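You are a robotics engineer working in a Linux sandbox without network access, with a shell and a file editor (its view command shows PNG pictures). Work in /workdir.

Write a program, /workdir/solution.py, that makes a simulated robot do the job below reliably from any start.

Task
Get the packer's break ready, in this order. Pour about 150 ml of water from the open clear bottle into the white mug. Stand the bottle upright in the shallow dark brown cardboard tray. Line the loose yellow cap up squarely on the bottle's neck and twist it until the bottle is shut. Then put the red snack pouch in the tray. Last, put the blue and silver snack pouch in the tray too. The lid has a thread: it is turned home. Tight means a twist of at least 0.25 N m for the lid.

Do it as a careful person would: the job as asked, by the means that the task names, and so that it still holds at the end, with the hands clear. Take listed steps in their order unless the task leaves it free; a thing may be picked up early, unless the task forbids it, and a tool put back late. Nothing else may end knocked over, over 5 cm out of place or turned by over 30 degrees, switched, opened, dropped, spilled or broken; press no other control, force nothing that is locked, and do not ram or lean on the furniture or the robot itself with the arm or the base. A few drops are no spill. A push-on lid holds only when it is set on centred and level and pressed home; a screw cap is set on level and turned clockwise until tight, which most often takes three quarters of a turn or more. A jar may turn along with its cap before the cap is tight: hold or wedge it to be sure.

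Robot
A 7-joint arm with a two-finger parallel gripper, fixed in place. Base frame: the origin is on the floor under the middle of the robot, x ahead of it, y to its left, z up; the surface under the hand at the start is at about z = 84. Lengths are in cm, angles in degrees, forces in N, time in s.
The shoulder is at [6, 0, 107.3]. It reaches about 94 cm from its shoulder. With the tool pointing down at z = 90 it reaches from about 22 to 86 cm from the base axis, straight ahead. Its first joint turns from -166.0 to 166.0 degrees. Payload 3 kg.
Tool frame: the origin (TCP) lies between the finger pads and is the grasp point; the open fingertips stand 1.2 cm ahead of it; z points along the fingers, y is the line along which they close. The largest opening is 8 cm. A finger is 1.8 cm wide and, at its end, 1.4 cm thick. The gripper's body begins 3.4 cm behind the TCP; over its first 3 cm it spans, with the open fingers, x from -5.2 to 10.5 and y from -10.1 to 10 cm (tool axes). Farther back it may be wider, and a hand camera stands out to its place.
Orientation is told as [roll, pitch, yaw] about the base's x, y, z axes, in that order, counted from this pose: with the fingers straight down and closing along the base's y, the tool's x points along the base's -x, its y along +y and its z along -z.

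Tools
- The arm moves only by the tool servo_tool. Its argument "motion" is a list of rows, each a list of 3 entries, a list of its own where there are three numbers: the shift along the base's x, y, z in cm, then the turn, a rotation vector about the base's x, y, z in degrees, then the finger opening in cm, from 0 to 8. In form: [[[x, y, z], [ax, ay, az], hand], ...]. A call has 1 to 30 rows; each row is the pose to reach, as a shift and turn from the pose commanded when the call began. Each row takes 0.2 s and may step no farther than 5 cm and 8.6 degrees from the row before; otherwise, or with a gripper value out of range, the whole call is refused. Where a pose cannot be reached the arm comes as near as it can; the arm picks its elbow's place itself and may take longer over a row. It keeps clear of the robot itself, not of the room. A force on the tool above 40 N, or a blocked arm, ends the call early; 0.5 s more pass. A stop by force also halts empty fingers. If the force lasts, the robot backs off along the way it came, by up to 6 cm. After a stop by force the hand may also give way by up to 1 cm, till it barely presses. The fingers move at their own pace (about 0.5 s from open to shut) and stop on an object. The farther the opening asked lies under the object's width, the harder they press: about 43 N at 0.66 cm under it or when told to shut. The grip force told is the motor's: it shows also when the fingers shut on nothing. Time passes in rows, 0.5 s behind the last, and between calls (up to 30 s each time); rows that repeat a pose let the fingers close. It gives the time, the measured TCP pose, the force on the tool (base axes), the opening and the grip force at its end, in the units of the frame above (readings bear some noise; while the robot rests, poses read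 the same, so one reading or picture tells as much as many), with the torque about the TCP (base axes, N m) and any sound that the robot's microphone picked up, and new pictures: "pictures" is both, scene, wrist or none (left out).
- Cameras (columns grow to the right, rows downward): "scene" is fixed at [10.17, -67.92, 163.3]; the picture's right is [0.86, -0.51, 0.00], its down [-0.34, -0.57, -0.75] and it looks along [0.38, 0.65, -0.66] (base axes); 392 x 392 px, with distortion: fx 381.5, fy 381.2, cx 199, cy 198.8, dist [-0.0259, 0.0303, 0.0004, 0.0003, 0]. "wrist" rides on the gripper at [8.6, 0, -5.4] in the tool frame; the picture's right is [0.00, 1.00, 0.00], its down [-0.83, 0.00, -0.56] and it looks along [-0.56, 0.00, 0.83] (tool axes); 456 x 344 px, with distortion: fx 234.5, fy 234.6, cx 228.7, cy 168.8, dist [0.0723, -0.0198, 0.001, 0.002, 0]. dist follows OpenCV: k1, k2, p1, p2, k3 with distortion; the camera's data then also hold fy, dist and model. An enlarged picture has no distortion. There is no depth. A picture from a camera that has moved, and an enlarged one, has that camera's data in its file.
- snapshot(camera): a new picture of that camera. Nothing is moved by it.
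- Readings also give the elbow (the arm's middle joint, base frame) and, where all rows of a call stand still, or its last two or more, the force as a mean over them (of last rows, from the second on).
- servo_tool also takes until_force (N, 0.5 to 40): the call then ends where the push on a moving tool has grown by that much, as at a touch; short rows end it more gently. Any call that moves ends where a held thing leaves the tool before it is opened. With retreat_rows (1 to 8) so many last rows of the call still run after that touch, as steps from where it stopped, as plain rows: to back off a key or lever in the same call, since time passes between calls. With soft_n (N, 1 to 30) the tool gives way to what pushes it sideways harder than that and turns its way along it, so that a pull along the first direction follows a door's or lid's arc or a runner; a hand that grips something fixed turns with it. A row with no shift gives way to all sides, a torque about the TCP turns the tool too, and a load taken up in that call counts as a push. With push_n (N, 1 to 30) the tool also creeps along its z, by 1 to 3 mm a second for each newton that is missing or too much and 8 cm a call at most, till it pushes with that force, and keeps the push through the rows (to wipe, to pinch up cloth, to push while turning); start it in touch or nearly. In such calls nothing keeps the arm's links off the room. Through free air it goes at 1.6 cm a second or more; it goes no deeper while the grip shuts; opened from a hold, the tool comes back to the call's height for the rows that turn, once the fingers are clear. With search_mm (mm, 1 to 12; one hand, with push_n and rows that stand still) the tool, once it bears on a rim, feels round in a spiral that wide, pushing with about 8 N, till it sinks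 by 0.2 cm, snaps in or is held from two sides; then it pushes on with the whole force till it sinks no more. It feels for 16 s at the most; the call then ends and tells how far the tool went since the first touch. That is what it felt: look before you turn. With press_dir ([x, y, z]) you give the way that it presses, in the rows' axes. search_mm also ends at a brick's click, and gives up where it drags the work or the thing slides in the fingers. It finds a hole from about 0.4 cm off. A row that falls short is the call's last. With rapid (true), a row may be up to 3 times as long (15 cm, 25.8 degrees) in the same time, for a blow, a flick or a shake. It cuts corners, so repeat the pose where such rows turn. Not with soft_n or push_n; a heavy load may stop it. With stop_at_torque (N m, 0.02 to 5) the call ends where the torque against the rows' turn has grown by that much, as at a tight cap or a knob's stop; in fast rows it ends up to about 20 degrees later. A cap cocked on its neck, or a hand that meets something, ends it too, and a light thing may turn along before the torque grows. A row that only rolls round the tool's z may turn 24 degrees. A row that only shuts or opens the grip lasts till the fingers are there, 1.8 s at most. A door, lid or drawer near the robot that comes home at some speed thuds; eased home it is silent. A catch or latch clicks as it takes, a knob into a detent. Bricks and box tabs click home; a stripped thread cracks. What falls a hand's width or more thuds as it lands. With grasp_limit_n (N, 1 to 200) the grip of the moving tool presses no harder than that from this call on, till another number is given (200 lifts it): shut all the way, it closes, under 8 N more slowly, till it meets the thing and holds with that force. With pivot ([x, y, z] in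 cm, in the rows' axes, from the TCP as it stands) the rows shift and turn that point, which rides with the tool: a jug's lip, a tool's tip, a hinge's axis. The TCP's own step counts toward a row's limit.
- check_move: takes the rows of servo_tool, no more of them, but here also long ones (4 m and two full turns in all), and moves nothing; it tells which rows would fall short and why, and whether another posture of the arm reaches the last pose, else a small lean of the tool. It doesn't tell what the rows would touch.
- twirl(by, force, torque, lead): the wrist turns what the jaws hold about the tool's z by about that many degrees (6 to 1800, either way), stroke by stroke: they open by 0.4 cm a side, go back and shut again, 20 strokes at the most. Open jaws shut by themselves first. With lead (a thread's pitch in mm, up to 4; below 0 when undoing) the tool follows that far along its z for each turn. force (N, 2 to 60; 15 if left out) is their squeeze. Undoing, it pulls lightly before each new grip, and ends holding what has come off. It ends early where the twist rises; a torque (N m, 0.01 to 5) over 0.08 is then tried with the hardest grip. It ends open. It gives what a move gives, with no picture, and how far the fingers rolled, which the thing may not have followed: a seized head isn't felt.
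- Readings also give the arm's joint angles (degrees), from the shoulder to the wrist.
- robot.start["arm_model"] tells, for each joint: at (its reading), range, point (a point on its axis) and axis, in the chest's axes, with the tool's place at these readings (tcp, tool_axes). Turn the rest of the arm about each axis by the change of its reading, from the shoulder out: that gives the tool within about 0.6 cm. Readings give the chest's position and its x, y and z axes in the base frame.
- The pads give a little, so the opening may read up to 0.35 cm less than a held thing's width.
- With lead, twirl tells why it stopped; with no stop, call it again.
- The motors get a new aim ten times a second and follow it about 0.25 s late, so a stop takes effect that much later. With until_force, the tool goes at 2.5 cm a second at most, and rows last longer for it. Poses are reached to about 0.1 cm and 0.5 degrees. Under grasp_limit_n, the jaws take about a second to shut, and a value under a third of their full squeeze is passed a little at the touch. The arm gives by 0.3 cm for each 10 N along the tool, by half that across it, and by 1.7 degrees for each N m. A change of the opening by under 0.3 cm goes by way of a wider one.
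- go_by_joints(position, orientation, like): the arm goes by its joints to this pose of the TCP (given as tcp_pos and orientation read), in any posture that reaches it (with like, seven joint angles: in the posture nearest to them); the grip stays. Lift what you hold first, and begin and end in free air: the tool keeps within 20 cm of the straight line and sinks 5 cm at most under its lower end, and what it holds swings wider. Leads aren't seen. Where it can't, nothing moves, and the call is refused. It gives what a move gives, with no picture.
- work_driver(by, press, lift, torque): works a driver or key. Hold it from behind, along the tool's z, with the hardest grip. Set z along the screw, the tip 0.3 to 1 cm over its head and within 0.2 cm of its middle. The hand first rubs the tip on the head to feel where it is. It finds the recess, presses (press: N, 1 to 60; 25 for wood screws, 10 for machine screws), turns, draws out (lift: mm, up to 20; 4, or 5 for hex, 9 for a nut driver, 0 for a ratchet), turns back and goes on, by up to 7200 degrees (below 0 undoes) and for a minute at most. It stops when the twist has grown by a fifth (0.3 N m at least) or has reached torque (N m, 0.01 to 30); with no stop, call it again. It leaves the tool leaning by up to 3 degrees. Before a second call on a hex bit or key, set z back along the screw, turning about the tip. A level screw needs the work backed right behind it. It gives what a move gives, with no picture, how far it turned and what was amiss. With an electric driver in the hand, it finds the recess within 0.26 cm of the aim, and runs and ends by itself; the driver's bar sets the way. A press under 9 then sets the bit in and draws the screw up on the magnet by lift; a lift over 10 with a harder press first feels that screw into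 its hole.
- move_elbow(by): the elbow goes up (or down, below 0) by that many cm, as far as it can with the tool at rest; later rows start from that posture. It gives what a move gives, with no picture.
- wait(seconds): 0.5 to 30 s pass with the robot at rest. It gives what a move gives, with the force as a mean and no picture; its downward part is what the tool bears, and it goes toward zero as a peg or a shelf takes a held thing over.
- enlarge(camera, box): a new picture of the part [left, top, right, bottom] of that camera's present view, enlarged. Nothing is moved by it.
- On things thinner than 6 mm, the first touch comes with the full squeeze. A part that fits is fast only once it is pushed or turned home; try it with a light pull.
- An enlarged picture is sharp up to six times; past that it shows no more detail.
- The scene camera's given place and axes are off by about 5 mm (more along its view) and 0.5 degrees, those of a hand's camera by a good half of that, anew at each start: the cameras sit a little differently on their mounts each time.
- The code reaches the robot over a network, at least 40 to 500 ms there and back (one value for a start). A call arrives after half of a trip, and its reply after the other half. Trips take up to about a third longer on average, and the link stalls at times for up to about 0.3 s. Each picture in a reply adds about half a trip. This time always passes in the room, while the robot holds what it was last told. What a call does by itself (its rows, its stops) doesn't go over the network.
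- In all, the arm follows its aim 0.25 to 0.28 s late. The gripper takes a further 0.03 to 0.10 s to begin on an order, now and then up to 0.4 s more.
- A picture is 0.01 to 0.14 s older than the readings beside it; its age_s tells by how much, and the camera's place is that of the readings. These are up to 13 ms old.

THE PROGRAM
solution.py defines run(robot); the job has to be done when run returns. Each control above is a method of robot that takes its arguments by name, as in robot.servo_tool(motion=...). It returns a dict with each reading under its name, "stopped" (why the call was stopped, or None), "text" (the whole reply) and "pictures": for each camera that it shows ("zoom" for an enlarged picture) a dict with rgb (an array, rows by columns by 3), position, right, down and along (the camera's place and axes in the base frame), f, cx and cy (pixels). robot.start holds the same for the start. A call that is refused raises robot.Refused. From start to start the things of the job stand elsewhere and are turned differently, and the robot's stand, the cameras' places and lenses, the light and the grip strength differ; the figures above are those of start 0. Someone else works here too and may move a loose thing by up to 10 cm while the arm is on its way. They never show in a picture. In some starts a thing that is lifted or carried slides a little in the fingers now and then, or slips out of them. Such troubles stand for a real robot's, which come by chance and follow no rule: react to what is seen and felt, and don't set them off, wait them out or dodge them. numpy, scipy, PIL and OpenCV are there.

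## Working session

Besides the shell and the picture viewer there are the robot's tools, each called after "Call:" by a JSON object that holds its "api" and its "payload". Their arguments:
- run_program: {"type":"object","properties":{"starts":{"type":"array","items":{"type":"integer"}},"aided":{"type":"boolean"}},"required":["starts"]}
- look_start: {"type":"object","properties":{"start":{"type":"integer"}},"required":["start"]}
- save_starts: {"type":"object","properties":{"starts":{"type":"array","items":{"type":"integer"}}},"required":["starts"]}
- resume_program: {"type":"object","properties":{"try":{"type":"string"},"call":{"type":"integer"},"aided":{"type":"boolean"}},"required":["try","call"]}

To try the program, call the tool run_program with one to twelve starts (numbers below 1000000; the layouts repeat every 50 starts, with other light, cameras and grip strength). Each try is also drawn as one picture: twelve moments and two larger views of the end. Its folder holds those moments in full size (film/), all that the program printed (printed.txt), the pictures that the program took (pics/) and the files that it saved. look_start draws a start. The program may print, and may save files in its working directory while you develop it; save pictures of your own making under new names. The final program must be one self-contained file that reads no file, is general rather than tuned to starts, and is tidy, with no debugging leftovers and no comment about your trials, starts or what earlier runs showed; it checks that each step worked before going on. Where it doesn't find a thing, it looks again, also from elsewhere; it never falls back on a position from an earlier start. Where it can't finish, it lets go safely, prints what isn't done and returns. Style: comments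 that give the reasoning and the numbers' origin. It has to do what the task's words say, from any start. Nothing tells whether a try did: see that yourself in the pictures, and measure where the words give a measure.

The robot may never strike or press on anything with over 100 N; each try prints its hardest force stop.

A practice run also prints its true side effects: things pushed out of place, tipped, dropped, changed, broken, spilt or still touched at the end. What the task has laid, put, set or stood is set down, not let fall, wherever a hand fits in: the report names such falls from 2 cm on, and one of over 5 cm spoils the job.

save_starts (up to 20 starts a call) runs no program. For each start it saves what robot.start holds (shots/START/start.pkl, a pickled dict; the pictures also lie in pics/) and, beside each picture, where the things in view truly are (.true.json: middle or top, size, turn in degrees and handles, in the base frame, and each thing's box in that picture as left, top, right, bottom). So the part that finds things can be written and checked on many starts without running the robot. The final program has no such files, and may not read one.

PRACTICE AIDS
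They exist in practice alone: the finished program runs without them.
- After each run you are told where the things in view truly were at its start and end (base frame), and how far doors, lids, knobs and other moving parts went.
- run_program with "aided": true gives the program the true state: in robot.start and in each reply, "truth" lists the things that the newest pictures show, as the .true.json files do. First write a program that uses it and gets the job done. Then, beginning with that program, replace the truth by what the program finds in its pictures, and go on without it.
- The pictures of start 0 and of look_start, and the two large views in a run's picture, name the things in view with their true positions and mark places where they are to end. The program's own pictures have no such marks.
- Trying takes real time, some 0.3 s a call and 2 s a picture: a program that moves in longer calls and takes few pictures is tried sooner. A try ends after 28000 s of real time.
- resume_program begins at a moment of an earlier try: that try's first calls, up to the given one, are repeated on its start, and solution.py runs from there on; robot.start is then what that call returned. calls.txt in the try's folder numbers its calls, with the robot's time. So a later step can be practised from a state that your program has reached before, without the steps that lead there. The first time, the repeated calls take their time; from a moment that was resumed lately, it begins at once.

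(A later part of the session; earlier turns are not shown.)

```bash
cd /workdir; cat src/p0_head.py src/p1_see.py
```

```text
"""Get the packer's break ready.

Lengths are in cm, angles in degrees, forces in N, all in the robot's base frame.
"""
import copy
import warnings
from collections import namedtuple
from contextlib import suppress
from functools import lru_cache
from itertools import product
from operator import itemgetter

import cv2
import numpy as np
from scipy import ndimage
from scipy.optimize import minimize
from scipy.sparse import csr_matrix
from scipy.sparse.csgraph import dijkstra
from scipy.spatial.distance import cdist
from scipy.spatial.transform import Rotation

# ------------------------------------------------------------------ the things, as measured

BENCH = 84.0                                # height of the bench top, from the robot's data
BOTTLE_RADIUS, BOTTLE_HEIGHT = 3.2, 21.3
RING_RADIUS, RING_HEIGHT = 1.46, 19.85      # the yellow seal ring that stays on the neck
MUG_RADIUS, MUG_HEIGHT = 3.9, 9.5
TRAY_HALF = np.array([10.0, 6.5])           # half its length and width, outside
TRAY_HEIGHT, TRAY_CARD = 5.5, 0.4           # floor and walls are of the same card
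CAP_RADIUS, CAP_HEIGHT = 1.6, 1.3
CAP_BEVEL = 0.27                            # its rounded top edge looks that much smaller
# A pouch is a stack of ovals that ends in a seam along its own x, bent over toward its -y.
# Each row: height, x and y of the middle, half width, half thickness.
POUCH_SLICES = {
    'red': np.array([[0, 0.15, 0, 3.05, 2.3], [5.5, 0.3, 0.1, 2.55, 2.0], [8.5, 0.35, -0.2, 2.85, 2.05],
                     [11.5, 0.15, -1.0, 3.0, 1.2], [13.9, -0.3, -1.55, 2.9, 0.4]]),
    'blue': np.array([[0, -0.2, 0, 2.6, 2.2], [4.5, -0.3, 0, 2.6, 2.2], [7.3, -0.3, -0.5, 2.65, 1.75],
                      [9.3, 0, -0.9, 2.9, 1.35], [10.9, 0.3, -1.75, 2.9, 0.35]])}
LYING = 2.3                                 # height of a lying pouch's axis
POUCH_WAIST = {'red': 7.2, 'blue': 5.0}     # up to here a pouch keeps its thickness


class Trouble(Exception):
    """A step cannot be carried out as things stand."""


# ------------------------------------------------------------------ geometry

UP = np.array([0.0, 0.0, 1.0])
FINGERS_DOWN = np.diag([-1.0, 1.0, -1.0])   # the tool's axes at orientation [0, 0, 0]


def turn(axis, degrees):
    """Rotation matrices about axis 0, 1 or 2, for one angle or an array of them."""
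    angle = np.radians(np.asarray(degrees, float))
    i, j = (axis + 1) % 3, (axis + 2) % 3
    matrix = np.zeros(angle.shape + (3, 3))
    matrix[..., axis, axis] = 1
    matrix[..., i, i] = matrix[..., j, j] = np.cos(angle)
    matrix[..., j, i] = np.sin(angle)
    matrix[..., i, j] = -np.sin(angle)
    return matrix


def turn_by(vector):
    return Rotation.from_rotvec(np.radians(vector)).as_matrix()


def turn_between(start, end):
    """The rotation vector, in base axes, that takes the axes `start` to `end`."""
    return np.degrees(Rotation.from_matrix(end @ np.swapaxes(start, -1, -2)).as_rotvec())


def length(vectors):
    return np.linalg.norm(vectors, axis=-1)


def righting(up):
    """The rotation vector that makes a unit vector point straight up."""
    axis = np.cross(up, UP)
    return axis * (np.degrees(np.arctan2(length(axis), up[..., 2])) / (length(axis) + 1e-9))[..., None]


def heading(degrees):
    """Level unit vectors."""
    return turn(2, degrees)[..., 0]


def circle(radius, height=0.0, count=24):
    return radius * heading(np.arange(count) * 360 / count) + height * UP


def place_at(foot, yaw=0.0, tip=0.0):
    """A thing's place: its foot's x, y and z, its yaw, and how far it is tipped about its own x."""
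    return np.array([*foot[:3], yaw, tip])


def axes_of(place):
    return turn(2, place[..., 3]) @ turn(0, place[..., 4])


def placed(points, place):
    """Where a thing's own points are when it has this place, or each of many places."""
    return points @ np.swapaxes(axes_of(place), -1, -2) + place[..., None, :3]


def ramp(value, zero_at, one_at):
    return np.clip((value - zero_at) / (one_at - zero_at), 0, 1)


def pouch_skin(name, heights, grown=0.0):
    """Points round a pouch at these heights, `grown` cm outside its skin."""
    slices = POUCH_SLICES[name]
    rings = []
    for z in heights:
        x, y, wide, thick = (np.interp(z, slices[:, 0], column) for column in slices.T[1:])
        rings.append(circle(1, count=14) * np.maximum([wide + grown, thick + grown, 0], 0) + [x, y, z])
    return np.concatenate(rings)


# ------------------------------------------------------------------ pictures

# The wrist camera on the hand, from the robot's data: its place, and its right, down and along.
CAMERA_AT = np.array([8.64, 0.0, -5.39])
CAMERA_AXES = np.array([[0, 1, 0], [-0.8269, 0, -0.5624], [-0.5624, 0, 0.8269]])


def grey_of(pictures):
    """What grey looks like to a camera: floor, fingers and robot make up its pale pixels."""
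    rgb = np.concatenate([picture['rgb'][::3, ::3].reshape(-1, 3) for picture in pictures]).astype(float)
    grey = np.median(rgb[(rgb.min(1) > 0.65 * rgb.max(1)) & (rgb.max(1) > np.median(rgb))], axis=0)
    return grey / grey[1]


def through_lens(picture, seen):
    """Pixels of points that are given in a camera's own axes."""
    depth = np.maximum(seen[..., 2], 0.01)
    x, y = seen[..., 0] / depth, seen[..., 1] / depth
    k1, k2, p1, p2 = picture.get('dist', np.zeros(4))[:4]
    x, y = np.clip(x, -9, 9), np.clip(y, -9, 9)
    r2 = np.minimum(x * x + y * y, 2.5)     # beyond the corners the polynomial would fold back
    gain = 1 + k1 * r2 + k2 * r2 * r2
    u = picture['f'] * (x * gain + 2 * p1 * x * y + p2 * (r2 + 2 * x * x))
    v = picture.get('fy', picture['f']) * (y * gain + 2 * p2 * x * y + p1 * (r2 + 2 * y * y))
    return np.stack([u + picture['cx'], v + picture['cy']], axis=-1) - 0.5     # to pixel centres


def sample(image, pixels):
    """Values between the pixels; NaN outside the picture."""
    return ndimage.map_coordinates(image, [pixels[..., 1], pixels[..., 0]], order=1, cval=np.nan)


def climb(score, start, steps):
    """The parameters near `start` with the highest score."""
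    simplex = np.vstack([start, start + np.diag(steps)])
    return minimize(lambda x: -score(x), start, method='Nelder-Mead',
                    options={'initial_simplex': simplex, 'xatol': 0.002, 'fatol': 1e-4}).x


def camera_seat(pictures):
    """How the wrist camera sits off its stated place: [right, down, along, roll].

    It is off by more than the cap has play on the neck. The open hand's dark pads stay
    put while the bench goes by, so the median picture shows them as a sharp target.
    """
    shade = np.median([np.log(picture['rgb'].mean(-1) + 8) for picture in pictures], axis=0)
    pad = np.array([[0.9, 4, 1.1], [0.9, 4.93, 1.1], [0.9, 4.93, -0.35],
                    [-1.06, 4.93, -0.35], [-1.06, 4, -0.35]])   # its outline, in tool axes
    corners = (np.array([pad, pad[::-1] * [1, -1, 1]]) - CAMERA_AT) @ CAMERA_AXES.T
    along = np.linspace(0.15, 0.85, 8)[:, None, None, None]

    def contrast(seat, image, gap):
        pixels = through_lens(pictures[0], (corners - seat[:3]) @ turn(2, seat[3]))
        edges = np.diff(pixels, axis=1)
        outward = gap * edges[..., ::-1] * [1, -1] / length(edges)[..., None]
        points = pixels[:, :-1] + along * edges
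        return np.nan_to_num(np.tanh(sample(image, points + outward) - sample(image, points - outward))).mean()

    seat = np.zeros(4)
    for gap in (8, 4, 2, 1):                # pixels: from coarse to fine
        image = cv2.GaussianBlur(shade, (0, 0), 0.7 * gap)
        seat = climb(lambda s: contrast(s, image, gap), seat, [0.03 * gap] * 3 + [0.3])
    return seat


class View:
    """A picture, its camera's true pose, and how much each pixel looks like each paint."""

    def __init__(self, picture, grey, seat=np.zeros(4)):
        axes = np.array([picture['right'], picture['down'], picture['along']])
        self.picture = picture
        self.position = picture['position'] + seat[:3] @ axes
        self.axes = turn(2, -seat[3]) @ axes
        # Colours are freed of the camera's cast and scaled so that the wood's red is 1.
        rgb = cv2.GaussianBlur((picture['rgb'] / grey).astype(np.float32), (0, 0), 0.5)
        wood = rgb[..., 0][rgb[..., 0] > 2.5 * rgb[..., 2] + 15]
        self.rgb = rgb / float(np.median(wood) if wood.size > 2000 else 1.5 * rgb.mean())
        self.clear = np.ones(rgb.shape[:2], np.uint8)

        r, g, b = np.moveaxis(self.rgb, -1, 0)
        value, pale = self.rgb.max(-1), self.rgb.min(-1)
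        chroma = value - pale
        saturation = chroma / (value + 0.02)
        hue = np.degrees(np.arctan2(0.866 * (g - b), r - (g + b) / 2))
        # The wood has hue 35 at saturation 0.88 and gets redder where glare pales it.
        # Tint counts from that line: wood 0 +- 2, tray 8, cap and cream 10 to 19, red -27.
        tint = hue - 35.2 - 21 * (saturation - 0.88)
        yellowish = ramp(tint, 3, 9) * ramp(tint, 32, 24)
        red = ramp(tint, -8, -16) * ramp(tint, -60, -45) * ramp(saturation, 0.35, 0.55)
        cream = yellowish * ramp(g - b, 0.14, 0.2) * ramp(saturation, 0.75, 0.6)
        blue = ramp((b - r) / (value + 0.1), 0.1, 0.3) * ramp((g - r) / (value + 0.1), 0.05, 0.15)
        self.paints = {
            'yellow': yellowish * np.minimum(chroma, 0.8) / 0.8,
            'cap': yellowish * np.maximum(ramp(chroma, 0.6, 0.85),
                                          ramp(saturation, 0.55, 0.7) * ramp(value, 0.12, 0.25)),
            'white': np.log(pale + 0.4) * ramp(saturation, 0.45, 0.2).clip(pale < 0.6, 1),
            'grey': ramp(saturation, 0.4, 0.2),
            'card': ramp(saturation, 0.72, 0.52) * ramp(saturation, 0.12, 0.22)
            * ramp(value, 1.15, 0.9) * ramp(tint, 20, 15),
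            'red': red,
            'red or cream': cv2.morphologyEx(np.maximum(red, cream), cv2.MORPH_CLOSE, np.ones((3, 3))),
            'blue': blue,
            'blue or silver': np.maximum(blue, ramp(saturation, 0.55, 0.35))}

    def pixels(self, points):
        return through_lens(self.picture, (points - self.position) @ self.axes.T)

    def pixel_size(self, point):
        return length(point - self.position) / self.picture['f']

    def hide(self, points):
        """Leave out what lies behind a convex body, such as a finger or what the hand holds."""
        outline = cv2.convexHull(self.pixels(points).round().astype(np.int32))
        cv2.fillConvexPoly(self.clear, outline, 0)
        for paint in self.paints.values():
            paint[self.clear == 0] = np.nan

    def read(self, paint, points):
        return sample(self.paints[paint], self.pixels(points))


def finger_corners(opening):
    """Two convex bodies, in tool axes, that cover the fingers with 2 mm to spare."""
    finger = np.array([[x, opening / 2 + y, z] for x in (-1.2, 1.2)
                       for y, z in ((-0.3, 1.3), (1.6, 1.3), (-0.3, -0.6), (0.6, -3.4), (3.0, -3.4))])
    return [finger, finger * [1, -1, 1]]


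def outline_of(name):
    """Points, in its own axes, of a convex body that covers a carried thing."""
    if name in POUCH_SLICES:
        return pouch_skin(name, POUCH_SLICES[name][:, 0], 0.5)
    rings = {'bottle': ((3.3, 0), (3.3, 12), (1.4, BOTTLE_HEIGHT)), 'cap': ((1.9, 0), (1.9, CAP_HEIGHT))}
    return np.concatenate([circle(*ring) for ring in rings[name]])


# ------------------------------------------------------------------ finding the things
# Each *_match takes a view, an array of places and a gap in cm. It returns, for each place,
# a row of probes that are near 1 where the picture agrees and NaN where it shows nothing.

def outline_match(view, paint, places, gap, edge, outward, height, bevel=0.0):
    """Paint just inside an upright prism's outline and none just outside.

    Where a wall faces the camera the outline is its foot, elsewhere its top.
    """
    edge, outward = placed(edge, places), placed(outward, places * [0, 0, 0, 1, 1])
    top = ((view.position - edge) * outward).sum(-1) < 0
    edge += top[..., None] * (height * UP - bevel * outward)
    outward[..., 2] = np.where(top, 0.7, -0.7)
    return view.read(paint, edge - gap * outward) - view.read(paint, edge + gap * outward)


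def ridge_match(view, paint, places, gap, radius, height):
    """By how much a level circle has more of a paint than its inner and outer side."""
    inner, on, outer = (view.read(paint, placed(circle(radius + side, height), places))
                        for side in (-gap, 0, gap))
    return on - inner, on - outer


def cap_match(view, places, gap):
    return outline_match(view, 'cap', places, gap, circle(CAP_RADIUS), circle(1), CAP_HEIGHT, CAP_BEVEL)


def tray_match(view, places, gap):
    outward = np.repeat(circle(1, count=4), 9, axis=0)
    edge = outward + np.cross(UP, outward) * np.tile(np.linspace(-0.9, 0.9, 9), 4)[:, None]
    return outline_match(view, 'card', places, gap, edge * [*TRAY_HALF, 0], outward, TRAY_HEIGHT)


def bottle_match(view, places, gap):
    """The clear bottle is known by its yellow ring. From close beside it, that is a band 4 mm high."""
    toward = view.position - places[:, :3] - RING_HEIGHT * UP
    if toward[:, 2].mean() > 5:
        return 2 * np.minimum(*ridge_match(view, 'yellow', places, 0.45, RING_RADIUS, RING_HEIGHT))
    places = places.copy()
    places[:, 3] = np.degrees(np.arctan2(toward[:, 1], toward[:, 0]))
    edge = np.repeat(RING_RADIUS * heading([-75, -45, -15, 15, 45, 75]), 2, axis=0) + RING_HEIGHT * UP
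    outward = np.array([[0, -1, 0]] * 2 + [UP, -UP] * 4 + [[0, 1, 0]] * 2)
    edge += 0.2 * outward * UP
    return (view.read('cap', placed(edge - min(gap, 0.2) * outward, places))
            - view.read('cap', placed(edge + gap * outward, places)))


def mug_match(view, places, gap):
    """A bright rim round a colourless inside, and a handle, which gives the yaw."""
    rim = np.tanh(sum(ridge_match(view, 'white', places, 0.55, MUG_RADIUS - 0.22, MUG_HEIGHT - 0.1)))
    inside = view.read('grey', placed(circle(2.5, MUG_HEIGHT), places))
    handle = np.array([[x, 0, 7.5] for x in (5.0, 5.7, 6.4)])
    left, on, right = (view.read('white', placed(handle + [0, y, 0], places)) for y in (-1.3, 0, 1.3))
    return np.hstack([rim * inside, np.tanh(on - np.maximum(left, right))])


def skin_match(view, paint, places, gap, name, heights):
    """Paint all over a pouch's skin and as little as can be round it."""
    inner = view.read(paint, placed(pouch_skin(name, heights, -gap), places))
    outer = view.read(paint, placed(pouch_skin(name, heights, gap), places))
    return 2 * inner - 1.6 * outer


def red_match(view, places, gap):
    band = view.read('red', placed(pouch_skin('red', (1, 7), -0.5), places))
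    return np.hstack([skin_match(view, 'red or cream', places, gap, 'red', (0.5, 3, 6, 9, 11, 12.5, 13.5)), band])


def blue_match(view, places, gap):
    body = view.read('blue or silver', placed(pouch_skin('blue', (1, 4), -0.5), places))
    return np.hstack([skin_match(view, 'blue', places, gap, 'blue', (7.6, 8.6, 9.6, 10.6)), body])


# How a thing is found. Seen from above, at `height` over its foot, it has `paint` at the
# radii `on` and none at the radii `off`. That gives its place to within `spread`; `match`,
# whose model is good to `gap`, then fits it from so many `yaws` and must reach `enough`.
Looks = namedtuple('Looks', 'paint height on off spread match gap yaws enough')
LOOKS = {
    'bottle': Looks('yellow', RING_HEIGHT, [1.5], [0.9, 2.1], 0.4, bottle_match, 0.1, 1, 0.33),
    'mug': Looks('white', MUG_HEIGHT, [3.7], [3.0, 4.4], 0.5, mug_match, 0.3, 4, 0.4),
    'tray': Looks('card', 4.0, [2, 4, 6], [13, 15], 4.0, tray_match, 0.3, 2, 0.45),
    'cap': Looks('cap', 0.7, [0.5, 1.2], [2.6], 0.8, cap_match, 0.1, 1, 0.4),
    'red': Looks('red', 5.0, [1, 2, 3], [7], 3.2, red_match, 0.3, 4, 0.6),
    'blue': Looks('blue', 9.0, [0.7, 1.5], [5], 2.4, blue_match, 0.3, 4, 0.65)}


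def likely_spots(views, looks, centre, reach, count):
    """The best few [x, y] within reach of centre, from all views laid onto one level plane."""
    cell = 0.25
    span = np.arange(-reach - max(looks.off), reach + max(looks.off), cell)
    plane = centre + np.stack(np.meshgrid(span, span, [looks.height], indexing='ij'), -1)[:, :, 0]
    total, seen = np.zeros((2,) + plane.shape[:2])
    for view in views:
        paint = view.read(looks.paint, plane)
        total += np.nan_to_num(paint)
        seen += np.isfinite(paint)
    size = int(max(looks.off) / cell) + 1
    radius = cell * np.hypot(*np.mgrid[-size:size + 1, -size:size + 1])
    on, off = (sum(abs(radius - r) < 0.7 * cell for r in radii) for radii in (looks.on, looks.off))
    response = cv2.filter2D(total / np.maximum(seen, min(len(views), 3)), -1, on / on.sum() - off / off.sum())
    peaks = (response == ndimage.maximum_filter(response, size)) & (response > 0.01)
    peaks &= length((plane - centre)[..., :2]) < reach
    return plane[peaks][np.argsort(-response[peaks])[:count], :2]


def agreement(views, looks, places, gap=0.0):
    """How well the views agree with each place. Probes keep at least 1.2 pixels from an edge."""
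    probes = np.hstack([looks.match(view, places, max(gap, looks.gap, 1.2 * view.pixel_size(places[0, :3])))
                        for view in views])
    # A thing that is mostly out of sight must not win by a few lucky probes.
    least = 0.6 * probes.shape[1] / np.sqrt(len(views))
    return np.nansum(probes, 1) / np.maximum(np.isfinite(probes).sum(1), least)


def fit(views, looks, place):
    """The best place near this one and its score, by a grid that shrinks round the best."""
    shifts = np.linspace(-looks.spread, looks.spread, 9)
    step, swing = looks.spread / 4, 10.0
    turns = swing * np.arange(-4, 5) if looks.yaws > 1 else [0]
    for _ in range(8):
        places = place + np.stack(np.meshgrid(shifts, shifts, 0, turns, 0), -1).reshape(-1, 5)
        # A lying pouch is turned about its painted part, not about its foot.
        places[:, :3] += looks.height * (axes_of(place) - axes_of(places))[..., 2]
        score = agreement(views, looks, places, step)
        place = places[score.argmax()]
        step, swing = 0.6 * step, 0.6 * swing
        shifts = step * np.arange(-2, 3)
        turns = swing * np.arange(-2, 3) if looks.yaws > 1 else [0]
    return place, score.max()


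def locate(views, name, near, reach):
    """The place at which the views show a thing within reach of another place, or None."""
    looks = LOOKS[name]
    floor = near[2] - LYING * bool(near[4])
    found = [(None, looks.enough)]
    for spot in [near[:2], *likely_spots(views, looks, np.array([*near[:2], floor]), reach, 3)]:
        nearest = sorted(views, key=lambda view: length(view.position[:2] - spot))[:5]
        for k, tip in product(range(looks.yaws), (0, 90, -90) if name in POUCH_SLICES else [0]):
            guess = place_at([*spot, floor + LYING * bool(tip)], 90 * k, tip)
            guess[:2] -= looks.height * axes_of(guess)[:2, 2]
            found.append(fit(nearest, looks, guess))
            if k == tip == 0 and found[-1][1] < looks.enough / 2:       # nothing like it is here
                break
    return max(found, key=itemgetter(1))[0]


def distance_between(name, one, other):
    """How far two places of a thing are apart. A tray's or pouch's ends count too, and are alike."""
    half_length = {'tray': TRAY_HALF[0], 'red': 1.5, 'blue': 1.5}.get(name, 0)
    return length(one[:3] - other[:3]) + half_length * abs(heading(one[3] - other[3])[1])
```

```bash
cd /workdir; cat src/p2_plan.py
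```

```text
# ------------------------------------------------------------------ the arm's build
# Lengths and ranges are those of robot.start['arm_model'].

SHOULDER = np.array([6.0, 0.0, 107.3])
UPPER_ARM, FOREARM, HAND = np.array([[8.25, 0, 31.6], [-8.25, 0, 38.4], [-8.8, 0, 20.7]])
JOINT_AXES = (2, 1, 2, 1, 2, 1, 2)
# Narrowed for joint 4, which stretches the arm straight at 27, and for joint 6, which folds
# the hand onto the forearm.
JOINT_LOW, JOINT_HIGH = np.array([[-164, -99, -164, 27, -164, -33, -209], [164, 99, 164, 174, 164, 155, 119]])


def arm_frames(joints):
    """Elbow, wrist, TCP and the axes behind each joint, for any array of postures."""
    frames = [turn(2, joints[..., 0])]
    for k in range(1, 7):
        frames.append(frames[-1] @ turn(JOINT_AXES[k], joints[..., k]))
    elbow = SHOULDER + frames[2] @ UPPER_ARM
    wrist = elbow + frames[3] @ FOREARM
    return elbow, wrist, wrist + frames[5] @ HAND, frames


def unwound(joints):
    middle = (JOINT_LOW + JOINT_HIGH) / 2
    return (joints - middle + 180) % 360 - 180 + middle


def postures(tcps, axes):
    """Postures that reach these poses, and for each the number of its pose.

    With joint 7 chosen, the wrist's distance gives joint 4, its direction as the hand
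    sees it joints 5 and 6, and the turn that is left the three joints of the shoulder.
    """
    q7 = np.arange(JOINT_LOW[6] + 8, JOINT_HIGH[6], 9.0)
    sixth = axes[:, None] @ turn(2, -q7)
    wrist = tcps[:, None] - sixth @ HAND - SHOULDER
    upper, fore = length(UPPER_ARM), length(FOREARM)
    found = []
    with np.errstate(invalid='ignore', divide='ignore'):
        q4 = np.degrees(np.arccos((length(wrist) ** 2 - upper ** 2 - fore ** 2) / (2 * upper * fore))
                        + np.arccos(UPPER_ARM @ FOREARM / (upper * fore)))
        u = UPPER_ARM @ turn(1, q4) + FOREARM
        v = np.einsum('...ji,...j->...i', sixth, wrist)
        twist = np.degrees(np.arcsin(-v[..., 1] / u[..., 0]))
        for q5 in (twist, 180 - twist):
            q6 = np.degrees(np.arctan2(u[..., 0] * np.cos(np.radians(q5)), u[..., 2])
                            - np.arctan2(v[..., 0], v[..., 2]))
            third = sixth @ turn(1, -q6) @ turn(2, -q5) @ turn(1, -q4)
            for side in (1, -1):
                shoulder = np.degrees([np.arctan2(side * third[..., 1, 2], side * third[..., 0, 2]),
                                       side * np.arccos(third[..., 2, 2]),
                                       np.arctan2(side * third[..., 2, 1], -side * third[..., 2, 0])])
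                found.append(np.stack([*shoulder, q4, q5, q6, q7 + 0 * q4], axis=-1))
    joints = unwound(np.concatenate(found, axis=1))
    # Both shoulder branches give the same shape of arm; the one that faces the work is kept.
    inside = ((joints > JOINT_LOW) & (joints < JOINT_HIGH)).all(-1) & (abs(joints[..., 2]) < 110)
    return joints[inside], np.nonzero(inside)[0]


def nudged(joints, tcps, axes):
    """Take postures to nearby poses by the least joint motion, as servo_tool does.

    Returns them with how far each still misses.
    """
    for _ in range(4):
        elbow, wrist, tcp, frames = arm_frames(joints)
        hinges = np.stack([frame[..., axis] for frame, axis in zip(frames, JOINT_AXES)], axis=1)
        levers = tcp[:, None] - np.stack(np.broadcast_arrays(*[SHOULDER] * 3, elbow, wrist, wrist, tcp), axis=1)
        rates = np.concatenate([np.radians(np.cross(hinges, levers)), hinges], axis=-1)
        miss = np.hstack([tcps - tcp, turn_between(frames[6], axes)])
        change = rates @ np.linalg.solve(np.swapaxes(rates, 1, 2) @ rates + 1e-4 * np.eye(6), miss[..., None])
        joints = joints + np.clip(change[..., 0], -30, 30)
    return joints, length(miss)


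def tool_axes(azimuth, lean, roll=180):
    """Fingers that lean from straight down toward an azimuth and close along a level line.

    At roll 180 the camera is on the upper side.
    """
    return turn(2, azimuth) @ turn(1, -np.asarray(lean)) @ turn(2, roll) @ FINGERS_DOWN


def waypoints(end):
    """Postures by which to leave or reach one: over it, and all round with the hand leaning alike."""
    _, _, tcp, frames = arm_frames(end)
    inward = (SHOULDER - tcp) * [1, 1, 0] / length(SHOULDER - tcp)
    over = np.array([tcp + rise * (UP + slope * inward) for rise in (4, 9, 15, 24) for slope in (0, 0.5, 1.5)])
    over, _ = nudged(np.tile(end, (len(over), 1)), over, frames[6])
    # Five joints are strewn at random; the last two then give the hand its lean.
    joints = np.random.default_rng(0).uniform([-160, -60, -110, 55, -160, 0, 0], [160, 70, 110, 155, 160, 0, 0],
                                              (5000, 7))
    up, wanted = arm_frames(joints)[3][4][:, 2], frames[6][2]
    bend = np.arccos((wanted[2] / np.hypot(up[:, 0], up[:, 2])).clip(-1, 1)) * (-1) ** np.arange(len(up))
    joints[:, 5] = np.degrees(np.arctan2(up[:, 0], up[:, 2]) + bend)
    up = arm_frames(joints)[3][5][:, 2]
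    joints[:, 6] = np.degrees(np.arctan2(up[:, 1], up[:, 0]) - np.arctan2(wanted[1], wanted[0]))
    joints = unwound(joints)
    reach = arm_frames(joints)[2] - SHOULDER    # kept to the space that the survey has seen
    return np.vstack([over, joints[(reach[:, 0] > -10) & (length(reach) < 80) & (abs(reach[:, 2] - 17) < 17)]])


# ------------------------------------------------------------------ the room

# Upright rounded blocks: [x, y, half length, half width, rounding, bottom, top].
ROBOT_BLOCKS = np.array([[6, 0, 0, 0, 9, 0, 114],           # the arm's base
                         [-15, 17, 0, 0, 3, 0, 150],        # the mast beside it
                         [-14, 17, 9, 11, 2, 144, 164]])    # and the mast's head
BLOCKS = {
    'bottle': [[0, 0, 0, 0, BOTTLE_RADIUS, 0, 15.5], [0, 0, 0, 0, 2.5, 0, 18], [0, 0, 0, 0, 1.7, 0, 22]],
    'mug': [[0, 0, 0, 0, MUG_RADIUS, 0, MUG_HEIGHT], [5, 0, 2, 0, 0.7, 0, 9]],
    'tray': [[s * 9.8, 0, 0, 6.3, 0.2, 0, TRAY_HEIGHT] for s in (1, -1)]
    + [[0, s * 6.3, 9.8, 0, 0.2, 0, TRAY_HEIGHT] for s in (1, -1)],
    'cap': [[0, 0, 0, 0, CAP_RADIUS, 0, CAP_HEIGHT]],
    'red': [[0.2, 0, 0.7, 0, 2.3, 0, 10], [0, -1.2, 2.2, 0, 1.1, 0, 14.1]],
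    'blue': [[-0.2, 0, 0.4, 0, 2.3, 0, 8], [0, -1.2, 2.0, 0, 1.2, 0, 11]]}
# Balls [x, y, z, radius] in tool axes: open fingers, palm, back, camera and plugs, wrist.
HAND_BALLS = np.array(
    [[0, side * y, z, radius] for side in (1, -1) for y, z, radius in ((4.7, 0.3, 1.0), (5.4, -1.9, 1.3))]
    + [[0, y, -5.4, 2.2] for y in np.linspace(-8.2, 8.2, 7)]
    + [[0, y, -7.8, 3.1] for y in np.linspace(-7.2, 7.2, 5)]
    + [[9.6, 0, -6.6, 2.1], [6.8, 0, -7.5, 1.3], [4.6, 0, -8.2, 1.3], [-3.6, 0, -5.8, 2.3], [0, 7, -11, 1.8]]
    + [[0, 0, -13, 4.8], [1.2, -6.8, -14, 2.7], [-1.2, -6.8, -14, 2.7], [0, 0, -19.5, 6], [0, 0, -25.5, 4.8]])
# The things as balls [x, y, z, radius], for when they are carried.
BALLS = {
    'bottle': [[0, 0, z, BOTTLE_RADIUS] for z in (2.4, 5, 8, 11, 13.5)] + [[0, 0, 17, 2.3], [0, 0, 20, 1.6]],
    'cap': [[0, 0, 1, CAP_RADIUS]],
    'red': [[x, 0, z, 2.25] for x in (-0.6, 0.9) for z in (1.8, 5, 8)] + [[x, -1.2, 12.7, 1.3] for x in (-2, 0, 2)],
    'blue': [[x, 0, z, 2.25] for x in (-0.7, 0.2) for z in (1.8, 5)] + [[x, -1.1, 9.5, 1.4] for x in (-1.8, 0, 1.8)]}
MAP_CORNER, MAP_SIZE = np.array([-60, -120, BENCH]), (190, 240, 70)     # 1 cm cells round the reach

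# What the hand holds: its foot and its own axes in tool axes, and the opening that took it.
Load = namedtuple('Load', 'name foot axes width')
# A way for the hand, pose by pose, and the posture in which to begin it.
Plan = namedtuple('Plan', 'cost way details joints')


def hand_body(tcps, axes, load):
    """Centres and radii of the balls that fill the hand and its load, for each pose."""
    balls = HAND_BALLS
    if load:
        carried = np.array(BALLS[load.name])
        balls = np.vstack([balls, np.c_[load.foot + carried[:, :3] @ load.axes.T, carried[:, 3]]])
    return tcps[:, None] + balls[:, :3] @ np.swapaxes(axes, 1, 2), balls[:, 3]


def arm_body(joints):
    """The same for the arm. The forearm is thick at both ends and bows out to one side before the wrist."""
    elbow, wrist, _, frames = arm_frames(joints)
    along, aside = frames[4][..., 2], frames[4][..., 1]
    centres, radii = zip((elbow, 8), (elbow + 0.3 * (SHOULDER - elbow), 8), (wrist - 1.5 * aside, 6),
                         (wrist + 7 * aside, 5.5), (wrist - 10 * along + 6 * aside, 4.5),
                         (wrist - 20 * along, 6), (wrist - 29 * along, 6.5))
    return np.stack(centres, axis=1), np.array(radii)


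def crowding(gaps):
    """How hemmed in a ball is: near 0 in the open, infinite at a touch."""
    return np.where(gaps > 0.2, 3 * np.exp(-gaps.clip(0) / 0.9), np.inf)


def block_distance(points, blocks):
    blocks = np.asarray(blocks, float)
    points = points[..., None, :]
    level = length(np.maximum(abs(points[..., :2] - blocks[:, :2]) - blocks[:, 2:4], 0)) - blocks[:, 4]
    upright = np.maximum(blocks[:, 5] - points[..., 2], points[..., 2] - blocks[:, 6])
    return np.where((level > 0) & (upright > 0), np.hypot(level, upright), np.maximum(level, upright)).min(-1)


def stereo_points(left, right):
    """The surface points that two overlapping views both show."""
    focal, columns, rows = 235.0, 680, 480
    base = right.position - left.position
    x = base / length(base)
    y = np.cross(left.axes[2] + right.axes[2], x)
    y /= length(y)
    # Both are redrawn as from parallel cameras. The matcher is blind in the first columns.
    v, u = np.mgrid[:rows, :columns]
    rays = ((u - columns / 2 - 50)[..., None] * x + (v - rows / 2)[..., None] * y) / focal + np.cross(x, y)
    images, clear = [], []
    for view in (left, right):
        pixels = view.pixels(view.position + rays).astype(np.float32)
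        rgb = cv2.remap(view.rgb, pixels, None, cv2.INTER_LINEAR, borderMode=cv2.BORDER_REPLICATE)
        images.append(np.clip(110 * rgb, 0, 255).astype(np.uint8))
        clear.append(cv2.erode(cv2.remap(view.clear, pixels, None, cv2.INTER_NEAREST), np.ones((7, 7))) > 0)
    matcher = cv2.StereoSGBM_create(8, 112, 5, P1=600, P2=3000, disp12MaxDiff=1, preFilterCap=31,
                                    uniquenessRatio=12, speckleWindowSize=80, speckleRange=1,
                                    mode=cv2.STEREO_SGBM_MODE_HH)
    shift = matcher.compute(*images) / 16
    good = (shift > 8) & clear[0] & clear[1][v, np.clip(u - shift, 0, columns - 1).astype(int)]
    return left.position + rays[good] * focal * length(base) / shift[good, None]


class Room:
    """Where things are, and which postures and ways keep clear of them."""

    def __init__(self):
        self.places = {}                    # of the job's things, but for the one in the hand
        self.clutter, self.mapped = np.full(MAP_SIZE, 99.0), False

    def supposing(self, **places):
        """The room as it would be with things at other places, or, for None, taken away."""
        room = copy.copy(self)
        room.places = {name: place for name, place in {**self.places, **places}.items() if place is not None}
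        return room

    def map_clutter(self, views):
        """Distances to whatever else stands on the bench, by stereo along a row of views."""
        votes = np.zeros(MAP_SIZE, np.uint8)
        for pair in zip(views, views[1:]):
            points = stereo_points(*pair)
            points = points[self.thing_distance(points) > 3]
            cells = np.round(points - MAP_CORNER).astype(int)
            hit = np.zeros_like(votes)
            hit[tuple(cells[((cells >= 0) & (cells < MAP_SIZE)).all(1)].T)] = 1
            votes += ndimage.maximum_filter(hit, (1, 1, 3))
        # False matches don't repeat from pair to pair, or only in crumbs. The lowest cells
        # are the bench itself.
        solid = (votes >= 2) & (np.arange(MAP_SIZE[2]) > 3)
        lumps = ndimage.label(solid, np.ones((3, 3, 3)))[0]
        solid &= np.bincount(lumps.ravel())[lumps] > 40
        solid = np.maximum.accumulate(solid[..., ::-1], axis=2)[..., ::-1]
        if solid.any():                     # stereo makes things a good cell too fat
            self.clutter, self.mapped = ndimage.distance_transform_edt(~solid) + 0.2, True

    def thing_distance(self, points, ignore=()):
        distance = np.full(points.shape[:-1], 99.0)
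        for name, place in self.places.items():
            if name not in ignore:
                own = (points - place[:3]) @ axes_of(place)
                distance = np.minimum(distance, block_distance(own, BLOCKS[name]))
        return distance

    def gaps(self, centres, radii, ignore=(), off_bench=slice(None)):
        """How far each ball is from anything."""
        distance = np.minimum(self.thing_distance(centres, ignore), block_distance(centres, ROBOT_BLOCKS))
        distance = np.minimum(distance, ndimage.map_coordinates(
            self.clutter, np.moveaxis(centres - MAP_CORNER, -1, 0), order=1, mode='nearest'))
        distance[:, off_bench] = np.minimum(distance[:, off_bench], centres[:, off_bench, 2] - BENCH + 0.5)
        return distance - radii

    def hand_strain(self, tcps, axes, load=None, ignore=()):
        """Fingers and load may come down to the bench, and a graze by the load does the least harm."""
        own = len(HAND_BALLS)
        strains = crowding(self.gaps(*hand_body(tcps, axes, load), ignore, off_bench=slice(4, own)))
        return strains[:, :own].sum(1) + strains[:, own:].sum(1) / 2

    def arm_strain(self, joints):
        play = np.minimum(joints - JOINT_LOW, JOINT_HIGH - joints)
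        near_ends = np.where((play > 6).all(1), 3 * np.exp(-play.clip(0) / 10).sum(1), np.inf)
        return near_ends + crowding(self.gaps(*arm_body(joints))).sum(1)

    def strain(self, joints, **hand):
        """How uneasy postures are, from what is near and from joints close to their ends."""
        _, _, tcps, frames = arm_frames(joints)
        return self.hand_strain(tcps, frames[6], **hand) + self.arm_strain(joints)

    def follow(self, joints, tcps, axes, **hand):
        """Run postures along their ways. Returns the worst strain and the last postures."""
        worst = np.zeros(len(joints))
        for k in range(tcps.shape[1]):
            before = joints
            joints, miss = nudged(joints, tcps[:, k], axes[:, k])
            worst = np.maximum(worst, self.strain(joints, **hand) + (abs(joints - before).max(1) / 25) ** 4)
            worst[miss > 0.3] = np.inf
        return worst, joints

    def plans(self, options, **hand):
        """Plans for the options (dislike, way, details) that can be run, the easiest first.

        A way is tightest at its end, so postures are chosen there and run backward.
        """
        if not options:
            return []
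        dislikes, ways, details = zip(*options)
        tcps, axes = (np.array([way[-1][part] for way in ways]) for part in (0, 1))
        cost = self.hand_strain(tcps, axes, **hand) + dislikes
        free = np.flatnonzero(np.isfinite(cost))
        joints, choice = postures(tcps[free], axes[free])
        choice = free[choice]
        cost = cost[choice] + self.arm_strain(joints)
        order = np.argsort(cost)[:np.isfinite(cost).sum()]
        keep = [k for number in np.unique(choice[order]) for k in order[choice[order] == number][:9:2]]
        if not keep:
            return []
        joints, choice = joints[keep], choice[keep]
        tcps, axes = (np.array([[pose[part] for pose in ways[k][::-1]] for k in choice]) for part in (0, 1))
        worst, joints = self.follow(joints, tcps, axes, **hand)
        cost = worst + np.array(dislikes)[choice]
        return [Plan(cost[k], ways[choice[k]], details[choice[k]], joints[k])
                for k in np.argsort(cost) if np.isfinite(cost[k])]

    def route(self, start, goal, load):
        """Postures to pass on the way to the goal, or None.

        Each part keeps a hand's breadth from things if it can, or most of what it has at the
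        ends, since the arm follows such a way only to a few degrees. The bottle stays upright.
        """
        def room_at(joints):
            """Centimetres or degrees to spare, in all respects."""
            _, _, tcps, frames = arm_frames(joints)
            up = frames[6] @ load.axes[:, 2] if load and load.name == 'bottle' else UP + 0 * tcps
            return np.c_[self.gaps(*hand_body(tcps, frames[6], load)), self.gaps(*arm_body(joints)),
                         joints - JOINT_LOW, JOINT_HIGH - joints, 20 - length(righting(up))]

        def clear(a, b):
            """go_by_joints also wants the tool within 20 cm of the straight line, and 5 under its lower end."""
            joints = np.linspace(nodes[a], nodes[b], int(abs(nodes[b] - nodes[a]).max() / 2.5) + 2)
            tcps = arm_frames(joints)[2]
            return (length(tcps - np.linspace(tcps[0], tcps[-1], len(tcps))).max() < 17
                    and tcps[:, 2].min() > tcps[[0, -1], 2].min() - 4 and (room_at(joints) > needed).all())

        candidates = np.vstack([start, goal, waypoints(start), waypoints(goal)])
        spare = room_at(candidates)
        for margin in (6, 3, 1.5):
            needed = np.minimum((spare[:2] - abs(spare[:2]) / 4).min(0), margin)
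            nodes = candidates[(spare > needed).all(1)]
            if clear(0, 1):
                return [goal]
            # Short hops are the likeliest to be clear. They are checked only once a path needs them.
            hops = cdist(nodes, nodes)
            hops = csr_matrix(np.where(hops < 110, 1 + hops ** 2, 0))
            for _ in range(60):
                onward, path = dijkstra(hops, indices=1, return_predecessors=True)[1], [0]
                while onward[path[-1]] >= 0:
                    path.append(onward[path[-1]])
                blocked = [(b, a) for a, b in zip(path, path[1:]) if not clear(a, b)]
                for hop in blocked:
                    hops[hop] = np.inf
                if not blocked:
                    break
            if path[-1] == 1 and not blocked:
                stops = [0]
                while stops[-1] != 1:
                    stops.append(next(node for node in path[::-1] if clear(stops[-1], node)))
                return nodes[stops[1:]]
        return None
```

```bash
cd /workdir; cat src/p3_ways.py src/p4_arm.py
```

```text
# ------------------------------------------------------------------ holds and ways
# A way is a list of hand poses (tcp, axes). Each *_options function lists the ways in which
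# a step can be done, as (dislike, way, details); the room picks among them.

AZIMUTHS = np.arange(-180, 180, 15)
CORNERS = list(product((1, -1), repeat=2))      # of the tray, as the signs of its own x and y
NO_WAY = 100.0          # the cost of a later step for which no way is known yet
RESTANDING = 12.0       # and that of standing a pouch elsewhere first, to get another hold on it
GRIP_HEIGHT = 12.0      # on the bottle: under its shoulder, yet the level hand clears the tray's wall
CAP_LEAN = 34           # the camera then looks straight down, and the arm reaches a far tray
# Ways in to a grip, as steps (ahead, up) from it, along which the thing stays in the camera's view.
BOTTLE_WAY_IN = [(-7, 17), (-7, 11), (-5.5, 6), (-2, 1.5), (0, 0)]
CAP_WAY_IN = [(0, 18), (0, 12), (0, 7), (0, 2), (0, 0)]
POUCH_WAY_IN = [(-8, 18), (-6, 12), (-2.5, 7), (-0.5, 3), (0, 0)]


def hold(name, point, azimuth, lean, roll=180, width=0.0):
    """The load that results from gripping a thing at this point and from this side of it."""
    axes = tool_axes(azimuth, lean, roll)
    return Load(name, -np.asarray(point, float) @ axes, axes.T, width)


# The TCP stops just short of the bottle's axis, which keeps the palm off it. Over the cap it
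# is as high as lets the leaning fingertips clear the bench.
BOTTLE_HOLDS = [(dislike, hold('bottle', [-short, 0, GRIP_HEIGHT], 0, lean, width=2 * BOTTLE_RADIUS))
                for dislike, short, lean in ((0, 0.5, 90), (2, 0.7, 75))]
CAP_HOLD = hold('cap', [-0.2, 0, 1.67], 0, CAP_LEAN, width=2 * CAP_RADIUS)


def hand_at(load, place):
    """The hand's pose at which its load has this place, or each of many places."""
    axes = axes_of(place) @ load.axes.T
    return place[..., :3] - axes @ load.foot, axes


def way_to(load, place, steps):
    tcp, axes = hand_at(load, place)
    ahead = axes[:, 2] * [1, 1, 0]          # shrinks to nothing as the fingers point down
    return [(tcp + forward * ahead + up * UP, axes) for forward, up in steps]


def way_down(load, place):
    return way_to(load, place, [(0, up) for up in (18, 12, 7.5, 4, 0)])


def way_in(load, place, yaw):
    """The way to a grip. A round thing may be taken from any side, which `yaw` picks."""
    if load.name in POUCH_SLICES:
        return way_to(load, place, POUCH_WAY_IN)
    return way_to(load, place_at(place, yaw), BOTTLE_WAY_IN if load.name == 'bottle' else CAP_WAY_IN)


def grip_options(holds, place):
    return [(dislike, way_in(load, place, yaw), (load, yaw))
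            for dislike, load in holds for yaw in ([0] if load.name in POUCH_SLICES else AZIMUTHS)]


def view_options(room, name, distance, load):
    """Pairs of poses from which the wrist camera sees a thing, past the bottle if that is in the hand."""
    point = placed(LOOKS[name].height * UP[None], room.places[name])[0]
    if load:
        turned = [(0, hand_at(load, place_at(point, yaw))[1]) for yaw in AZIMUTHS]
        # The bottle fills the middle of the picture, out to a slope of 0.4 of 0.92.
        sights = [([0.58 * side, down, 1], [0.72 * side, down, 1]) for side in (1, -1) for down in (0.05, 0.15)]
    else:                                   # a slanting view shows the sides of things too
        turned = [(abs(lean - 50) / 12, tool_axes(yaw, lean)) for yaw in AZIMUTHS for lean in (22, 36, 50, 64)]
        sights = [([0, 0.15, 1], [0.2, -0.2, 1])]
    options = []
    for (dislike, axes), pair in product(turned, sights):
        cameras = point - distance * np.array(pair) @ CAMERA_AXES @ axes.T
        in_the_way = room.gaps(np.linspace(point, cameras, 14)[2:], 3.0, [name], off_bench=slice(0)) < 0
        options.append((dislike + 12 * in_the_way.mean(), [(at - axes @ CAMERA_AT, axes) for at in cameras], None))
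    return options


def pouring_pose(load, mug, yaw, tip):
    """The hand's pose with the bottle tipped sideways and its lip over the mug.

    The lip stays 1.5 cm short of the middle, as the stream drifts onward a little. It comes
    down only as the hand, which swings down beside the mug, leaves room: to 4 cm over the rim.
    """
    side = 1 if tip > 0 else -1
    height = np.interp(abs(tip), (0, 20, 40, 60, 72, 80, 92), (37, 36, 31, 23, 16, 14, 13.3))
    lip = mug[:3] + 1.5 * side * heading(yaw + 90) + height * UP
    foot = lip - turn(2, yaw) @ turn(0, tip) @ [0, -1.1 * side, BOTTLE_HEIGHT]
    return hand_at(load, place_at(foot, yaw, tip))


def pour_options(load, mug):
    tips = np.array([0.1, 20, 40, 50, 60, 66, 72, 80, 92])
    return [(0, [pouring_pose(load, mug, yaw, tip) for tip in side * tips], (yaw, side))
            for yaw in AZIMUTHS for side in (1, -1)]


def floor_place(tray, x, y, yaw=0.0):
    """The place on the tray's floor at [x, y] of its own axes."""
    return place_at(placed(np.array([[x, y, TRAY_CARD]]), tray)[0], yaw)


def corner_place(tray, corner, gap, yaw=0.0):
    """The bottle's place in a corner, this far from both walls."""
    return floor_place(tray, *(np.array(corner) * (TRAY_HALF - TRAY_CARD - BOTTLE_RADIUS - gap)), yaw)


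def stand_options(load, tray, dislikes):
    return [(dislike, way_down(load, corner_place(tray, corner, 1.5, yaw)), (corner, yaw))
            for corner, dislike in dislikes.items() for yaw in AZIMUTHS]


def on_neck(bottle, yaw):
    """The cap's place when its rim is level with the bottle's mouth."""
    return place_at(bottle[:3] + BOTTLE_HEIGHT * UP, yaw)


def screw_options(load, bottle):
    """To beside the neck, where the camera sees both cap and ring, onto it, and one stroke round."""
    return [((100 - stroke) / 20,
             way_to(load, on_neck(bottle, yaw), [(-10, 7), (-10, 1.5), (0, 1.5)])
             + [hand_at(load, on_neck(bottle, yaw - part)) for part in np.linspace(0, stroke, 6)], (yaw, stroke))
            for yaw in AZIMUTHS for stroke in (100, 70, 45)]


def carry_options(cap, shifts):
    """To the cap of the shut bottle, on by one of these (dislike, shift), and away."""
    ways = [way_to(hold('cap', [-0.2, 0, 1.1], 0, lean), place_at(cap, yaw), [(-8, 8), (-4, 3), (0, 0)])
            for yaw in AZIMUTHS for lean in (CAP_LEAN, 50, 66)]
    return [(dislike, way + [(tcp + shift, axes) for tcp, axes in way[::-1]], shift)
            for dislike, shift in shifts for way in ways]


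@lru_cache
def pouch_holds(name):
    """(dislike, load) for the ways of holding a pouch.

    Toward its top a pouch is a wedge that would squirt out of the fingers. They find parallel
    faces on its two side seams, at any height, and on its front and back at the waist.
    """
    slices = POUCH_SLICES[name]
    top = slices[-1, 0]
    skin = pouch_skin(name, np.linspace(0, top, 15))
    sweep = np.concatenate([skin - drop * UP for drop in np.arange(0, 8, 0.5)])

    def first_that_fits(grips, *side):
        """The palm, 3.4 cm behind the TCP, must pass the pouch by 4.5 mm as the hand comes down."""
        for height, short in grips:
            x, y, wide, thick = (np.interp(height, slices[:, 0], column) for column in slices.T[1:])
            width = 2 * length(heading(side[0] + 90) * [wide, thick, 0])
            load = hold(name, [x, y, height] - short * heading(side[0]), *side, width=width)
            across, _, along = (load.foot + sweep @ load.axes.T).T
            hand = np.where(abs(across) < 2.5, -2.95, -3.6 - 0.5 * across.clip(0, 2.5))
            if (along > hand)[(across > -6) & (across < 12)].all():
                return load
        return None

    by_seams = [(top - depth, short) for depth in (2.9, 2.6, 2.3) for short in (0, 0.3)]
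    by_waist = [(POUCH_WAIST[name], short) for short in (0.3, 0.5, 0.7)]
    holds = [(lean / 100 + (roll == 0) + (skew / 10) ** 2, first_that_fits(by_seams, side + skew, lean, roll))
             for side in (90, -90) for skew in (0, 10, -10, 20, -20)
             for lean, roll in ((0, 180), (20, 180), (38, 180), (55, 180), (72, 180), (20, 0), (40, 0))]
    holds += [(2 + abs(skew) / 15, first_that_fits(by_waist, side + skew, lean))
              for side in (0, 180) for skew in (0, 15, -15, 30, -30) for lean in (76, 88)]
    return [(dislike, load) for dislike, load in holds if load]


class Stowage:
    """Which hold and which spot in the tray suit the pouches that are still to go in."""

    # A pouch's middle keeps 3.4 cm from the walls, or 3 with its flat side to an end wall.
    SPOTS = [(x, y) for x in (-6, -4, -2, 0, 2, 4, 6) for y in (-2.9, 2.9)] + [(-6.6, 0), (-1, 0), (1, 0), (6.6, 0)]

    def __init__(self, room, names, held=None):
        tray = room.places['tray']
        self.slots = np.array([[floor_place(tray, *spot, tray[3] + yaw) for yaw in AZIMUTHS] for spot in self.SPOTS])
        self.tables = []                    # for each pouch its holds, with the arm's cost at each slot
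        for name in names:
            grips = self.handiest_grips(room, name) if name in room.places else [(0, held)]
            room = room.supposing(**{name: None})
            self.tables.append([(load, cost + self.arm_costs(room, load)) for cost, load in grips])

    @staticmethod
    def handiest_grips(room, name):
        grips = {}
        for plan in room.plans(grip_options(pouch_holds(name), room.places[name]), ignore=[name]):
            if len(grips) < 16:
                grips.setdefault(id(plan.details[0]), (plan.cost, plan.details[0]))
        return [*grips.values(), *((RESTANDING + dislike, load) for dislike, load in pouch_holds(name) if dislike < 1)]

    def arm_costs(self, room, load):
        joints, choice = postures(*hand_at(load, self.slots.reshape(-1, 5)))
        costs = np.full(self.slots.shape[:2], np.inf)
        np.minimum.at(costs.ravel(), choice, room.arm_strain(joints))
        return costs

    def choices(self, room, number=0):
        """(cost, load, slot) for a pouch, the best first, counting in the pouch that follows it."""
        table = self.tables[number]
        costs = np.array([cost for _, cost in table])
        for (load, _), cost in zip(table, costs):
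            within = np.isfinite(cost)
            cost[within] += room.hand_strain(*hand_at(load, self.slots[within]), load)
        found = [(costs[:, spot, yaw].min(), table[costs[:, spot, yaw].argmin()][0], slots[yaw])
                 for spot, slots in enumerate(self.slots) for yaw in np.argsort(costs[:, spot].min(0))[:3]]
        found = sorted((choice for choice in found if np.isfinite(choice[0])), key=itemgetter(0))
        if number + 1 == len(self.tables):
            return found
        both, unhindered = [], self.least_cost(room, number + 1)
        for cost, load, slot in found:
            if len(both) > 3 and cost + unhindered + 3 > both[0][0]:    # the rest can gain but little
                break
            both.append((cost + self.least_cost(room.supposing(**{load.name: slot}), number + 1), load, slot))
            both.sort(key=itemgetter(0))
        return both

    def least_cost(self, room, number=0):
        return min([NO_WAY * (len(self.tables) - number)] + [cost for cost, _, _ in self.choices(room, number)])
# ------------------------------------------------------------------ the controls

class Arm:
    """The robot's controls in terms of poses.

    Rows are counted from the measured pose while the robot adds them to the commanded one.
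    So each move takes up the error of the last, and a press lasts until it is taken back.
    """

    def __init__(self, robot):
        self.robot = robot
        self.opening = 8.0
        self.note(robot.start)

    def note(self, reply):
        """Keep a reply's readings. True unless the call was stopped."""
        self.tcp, self.joints = np.array(reply['tcp_pos']), np.array(reply['joint angles'])
        self.axes = Rotation.from_euler('xyz', reply['orientation'], degrees=True).as_matrix() @ FINGERS_DOWN
        self.force = np.array(reply.get('mean force', reply['contact_force']))
        self.twist = reply['torque'][2]
        self.width, self.squeeze, self.stopped = reply['gripper_width'], reply['grasp_force'], reply['stopped']
        return not self.stopped

    def move(self, way, step=4.0, swing=7.0, rest=0, **options):
        """Go through a way by at most `step` cm and `swing` degrees a row. False if stopped."""
        poses, tcp, axes = [], self.tcp, self.axes
        for next_tcp, next_axes in way:
            shift, turning = next_tcp - tcp, turn_between(axes, next_axes)
            count = int(max(length(shift) / step, length(turning) / swing)) + 1
            poses += [(tcp + share * shift, turn_by(share * turning) @ axes)
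                      for share in np.arange(1, count + 1) / count]
            tcp, axes = next_tcp, next_axes
        poses += poses[-1:] * rest
        for first in range(0, len(poses), 30):
            rows = [[(tcp - self.tcp).tolist(), turn_between(self.axes, axes).tolist(), self.opening]
                    for tcp, axes in poses[first:first + 30]]
            if not self.note(self.robot.servo_tool(motion=rows, **options)):
                return False
        return True

    def shift(self, by, **options):
        return self.move([(self.tcp + by, self.axes)], **options)

    def grip(self, opening, **options):
        self.opening = float(np.clip(opening, 0, 8))
        return self.shift(0, **options)

    def take_posture(self, joints):
        _, _, tcp, frames = arm_frames(joints)
        with warnings.catch_warnings():     # a level hand has many equal sets of angles; any will do
            warnings.simplefilter('ignore')
            angles = Rotation.from_matrix(frames[6] @ FINGERS_DOWN).as_euler('xyz', degrees=True)
        return self.note(self.robot.go_by_joints(position=tcp.tolist(), orientation=angles.tolist(),
                                                 like=joints.tolist()))

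    def weigh(self, seconds):
        self.note(self.robot.wait(seconds=seconds))
        return -self.force[2]

    def mean_twist(self):
        return np.mean([self.robot.wait(seconds=0.5)['torque'][2] for _ in range(4)])
```

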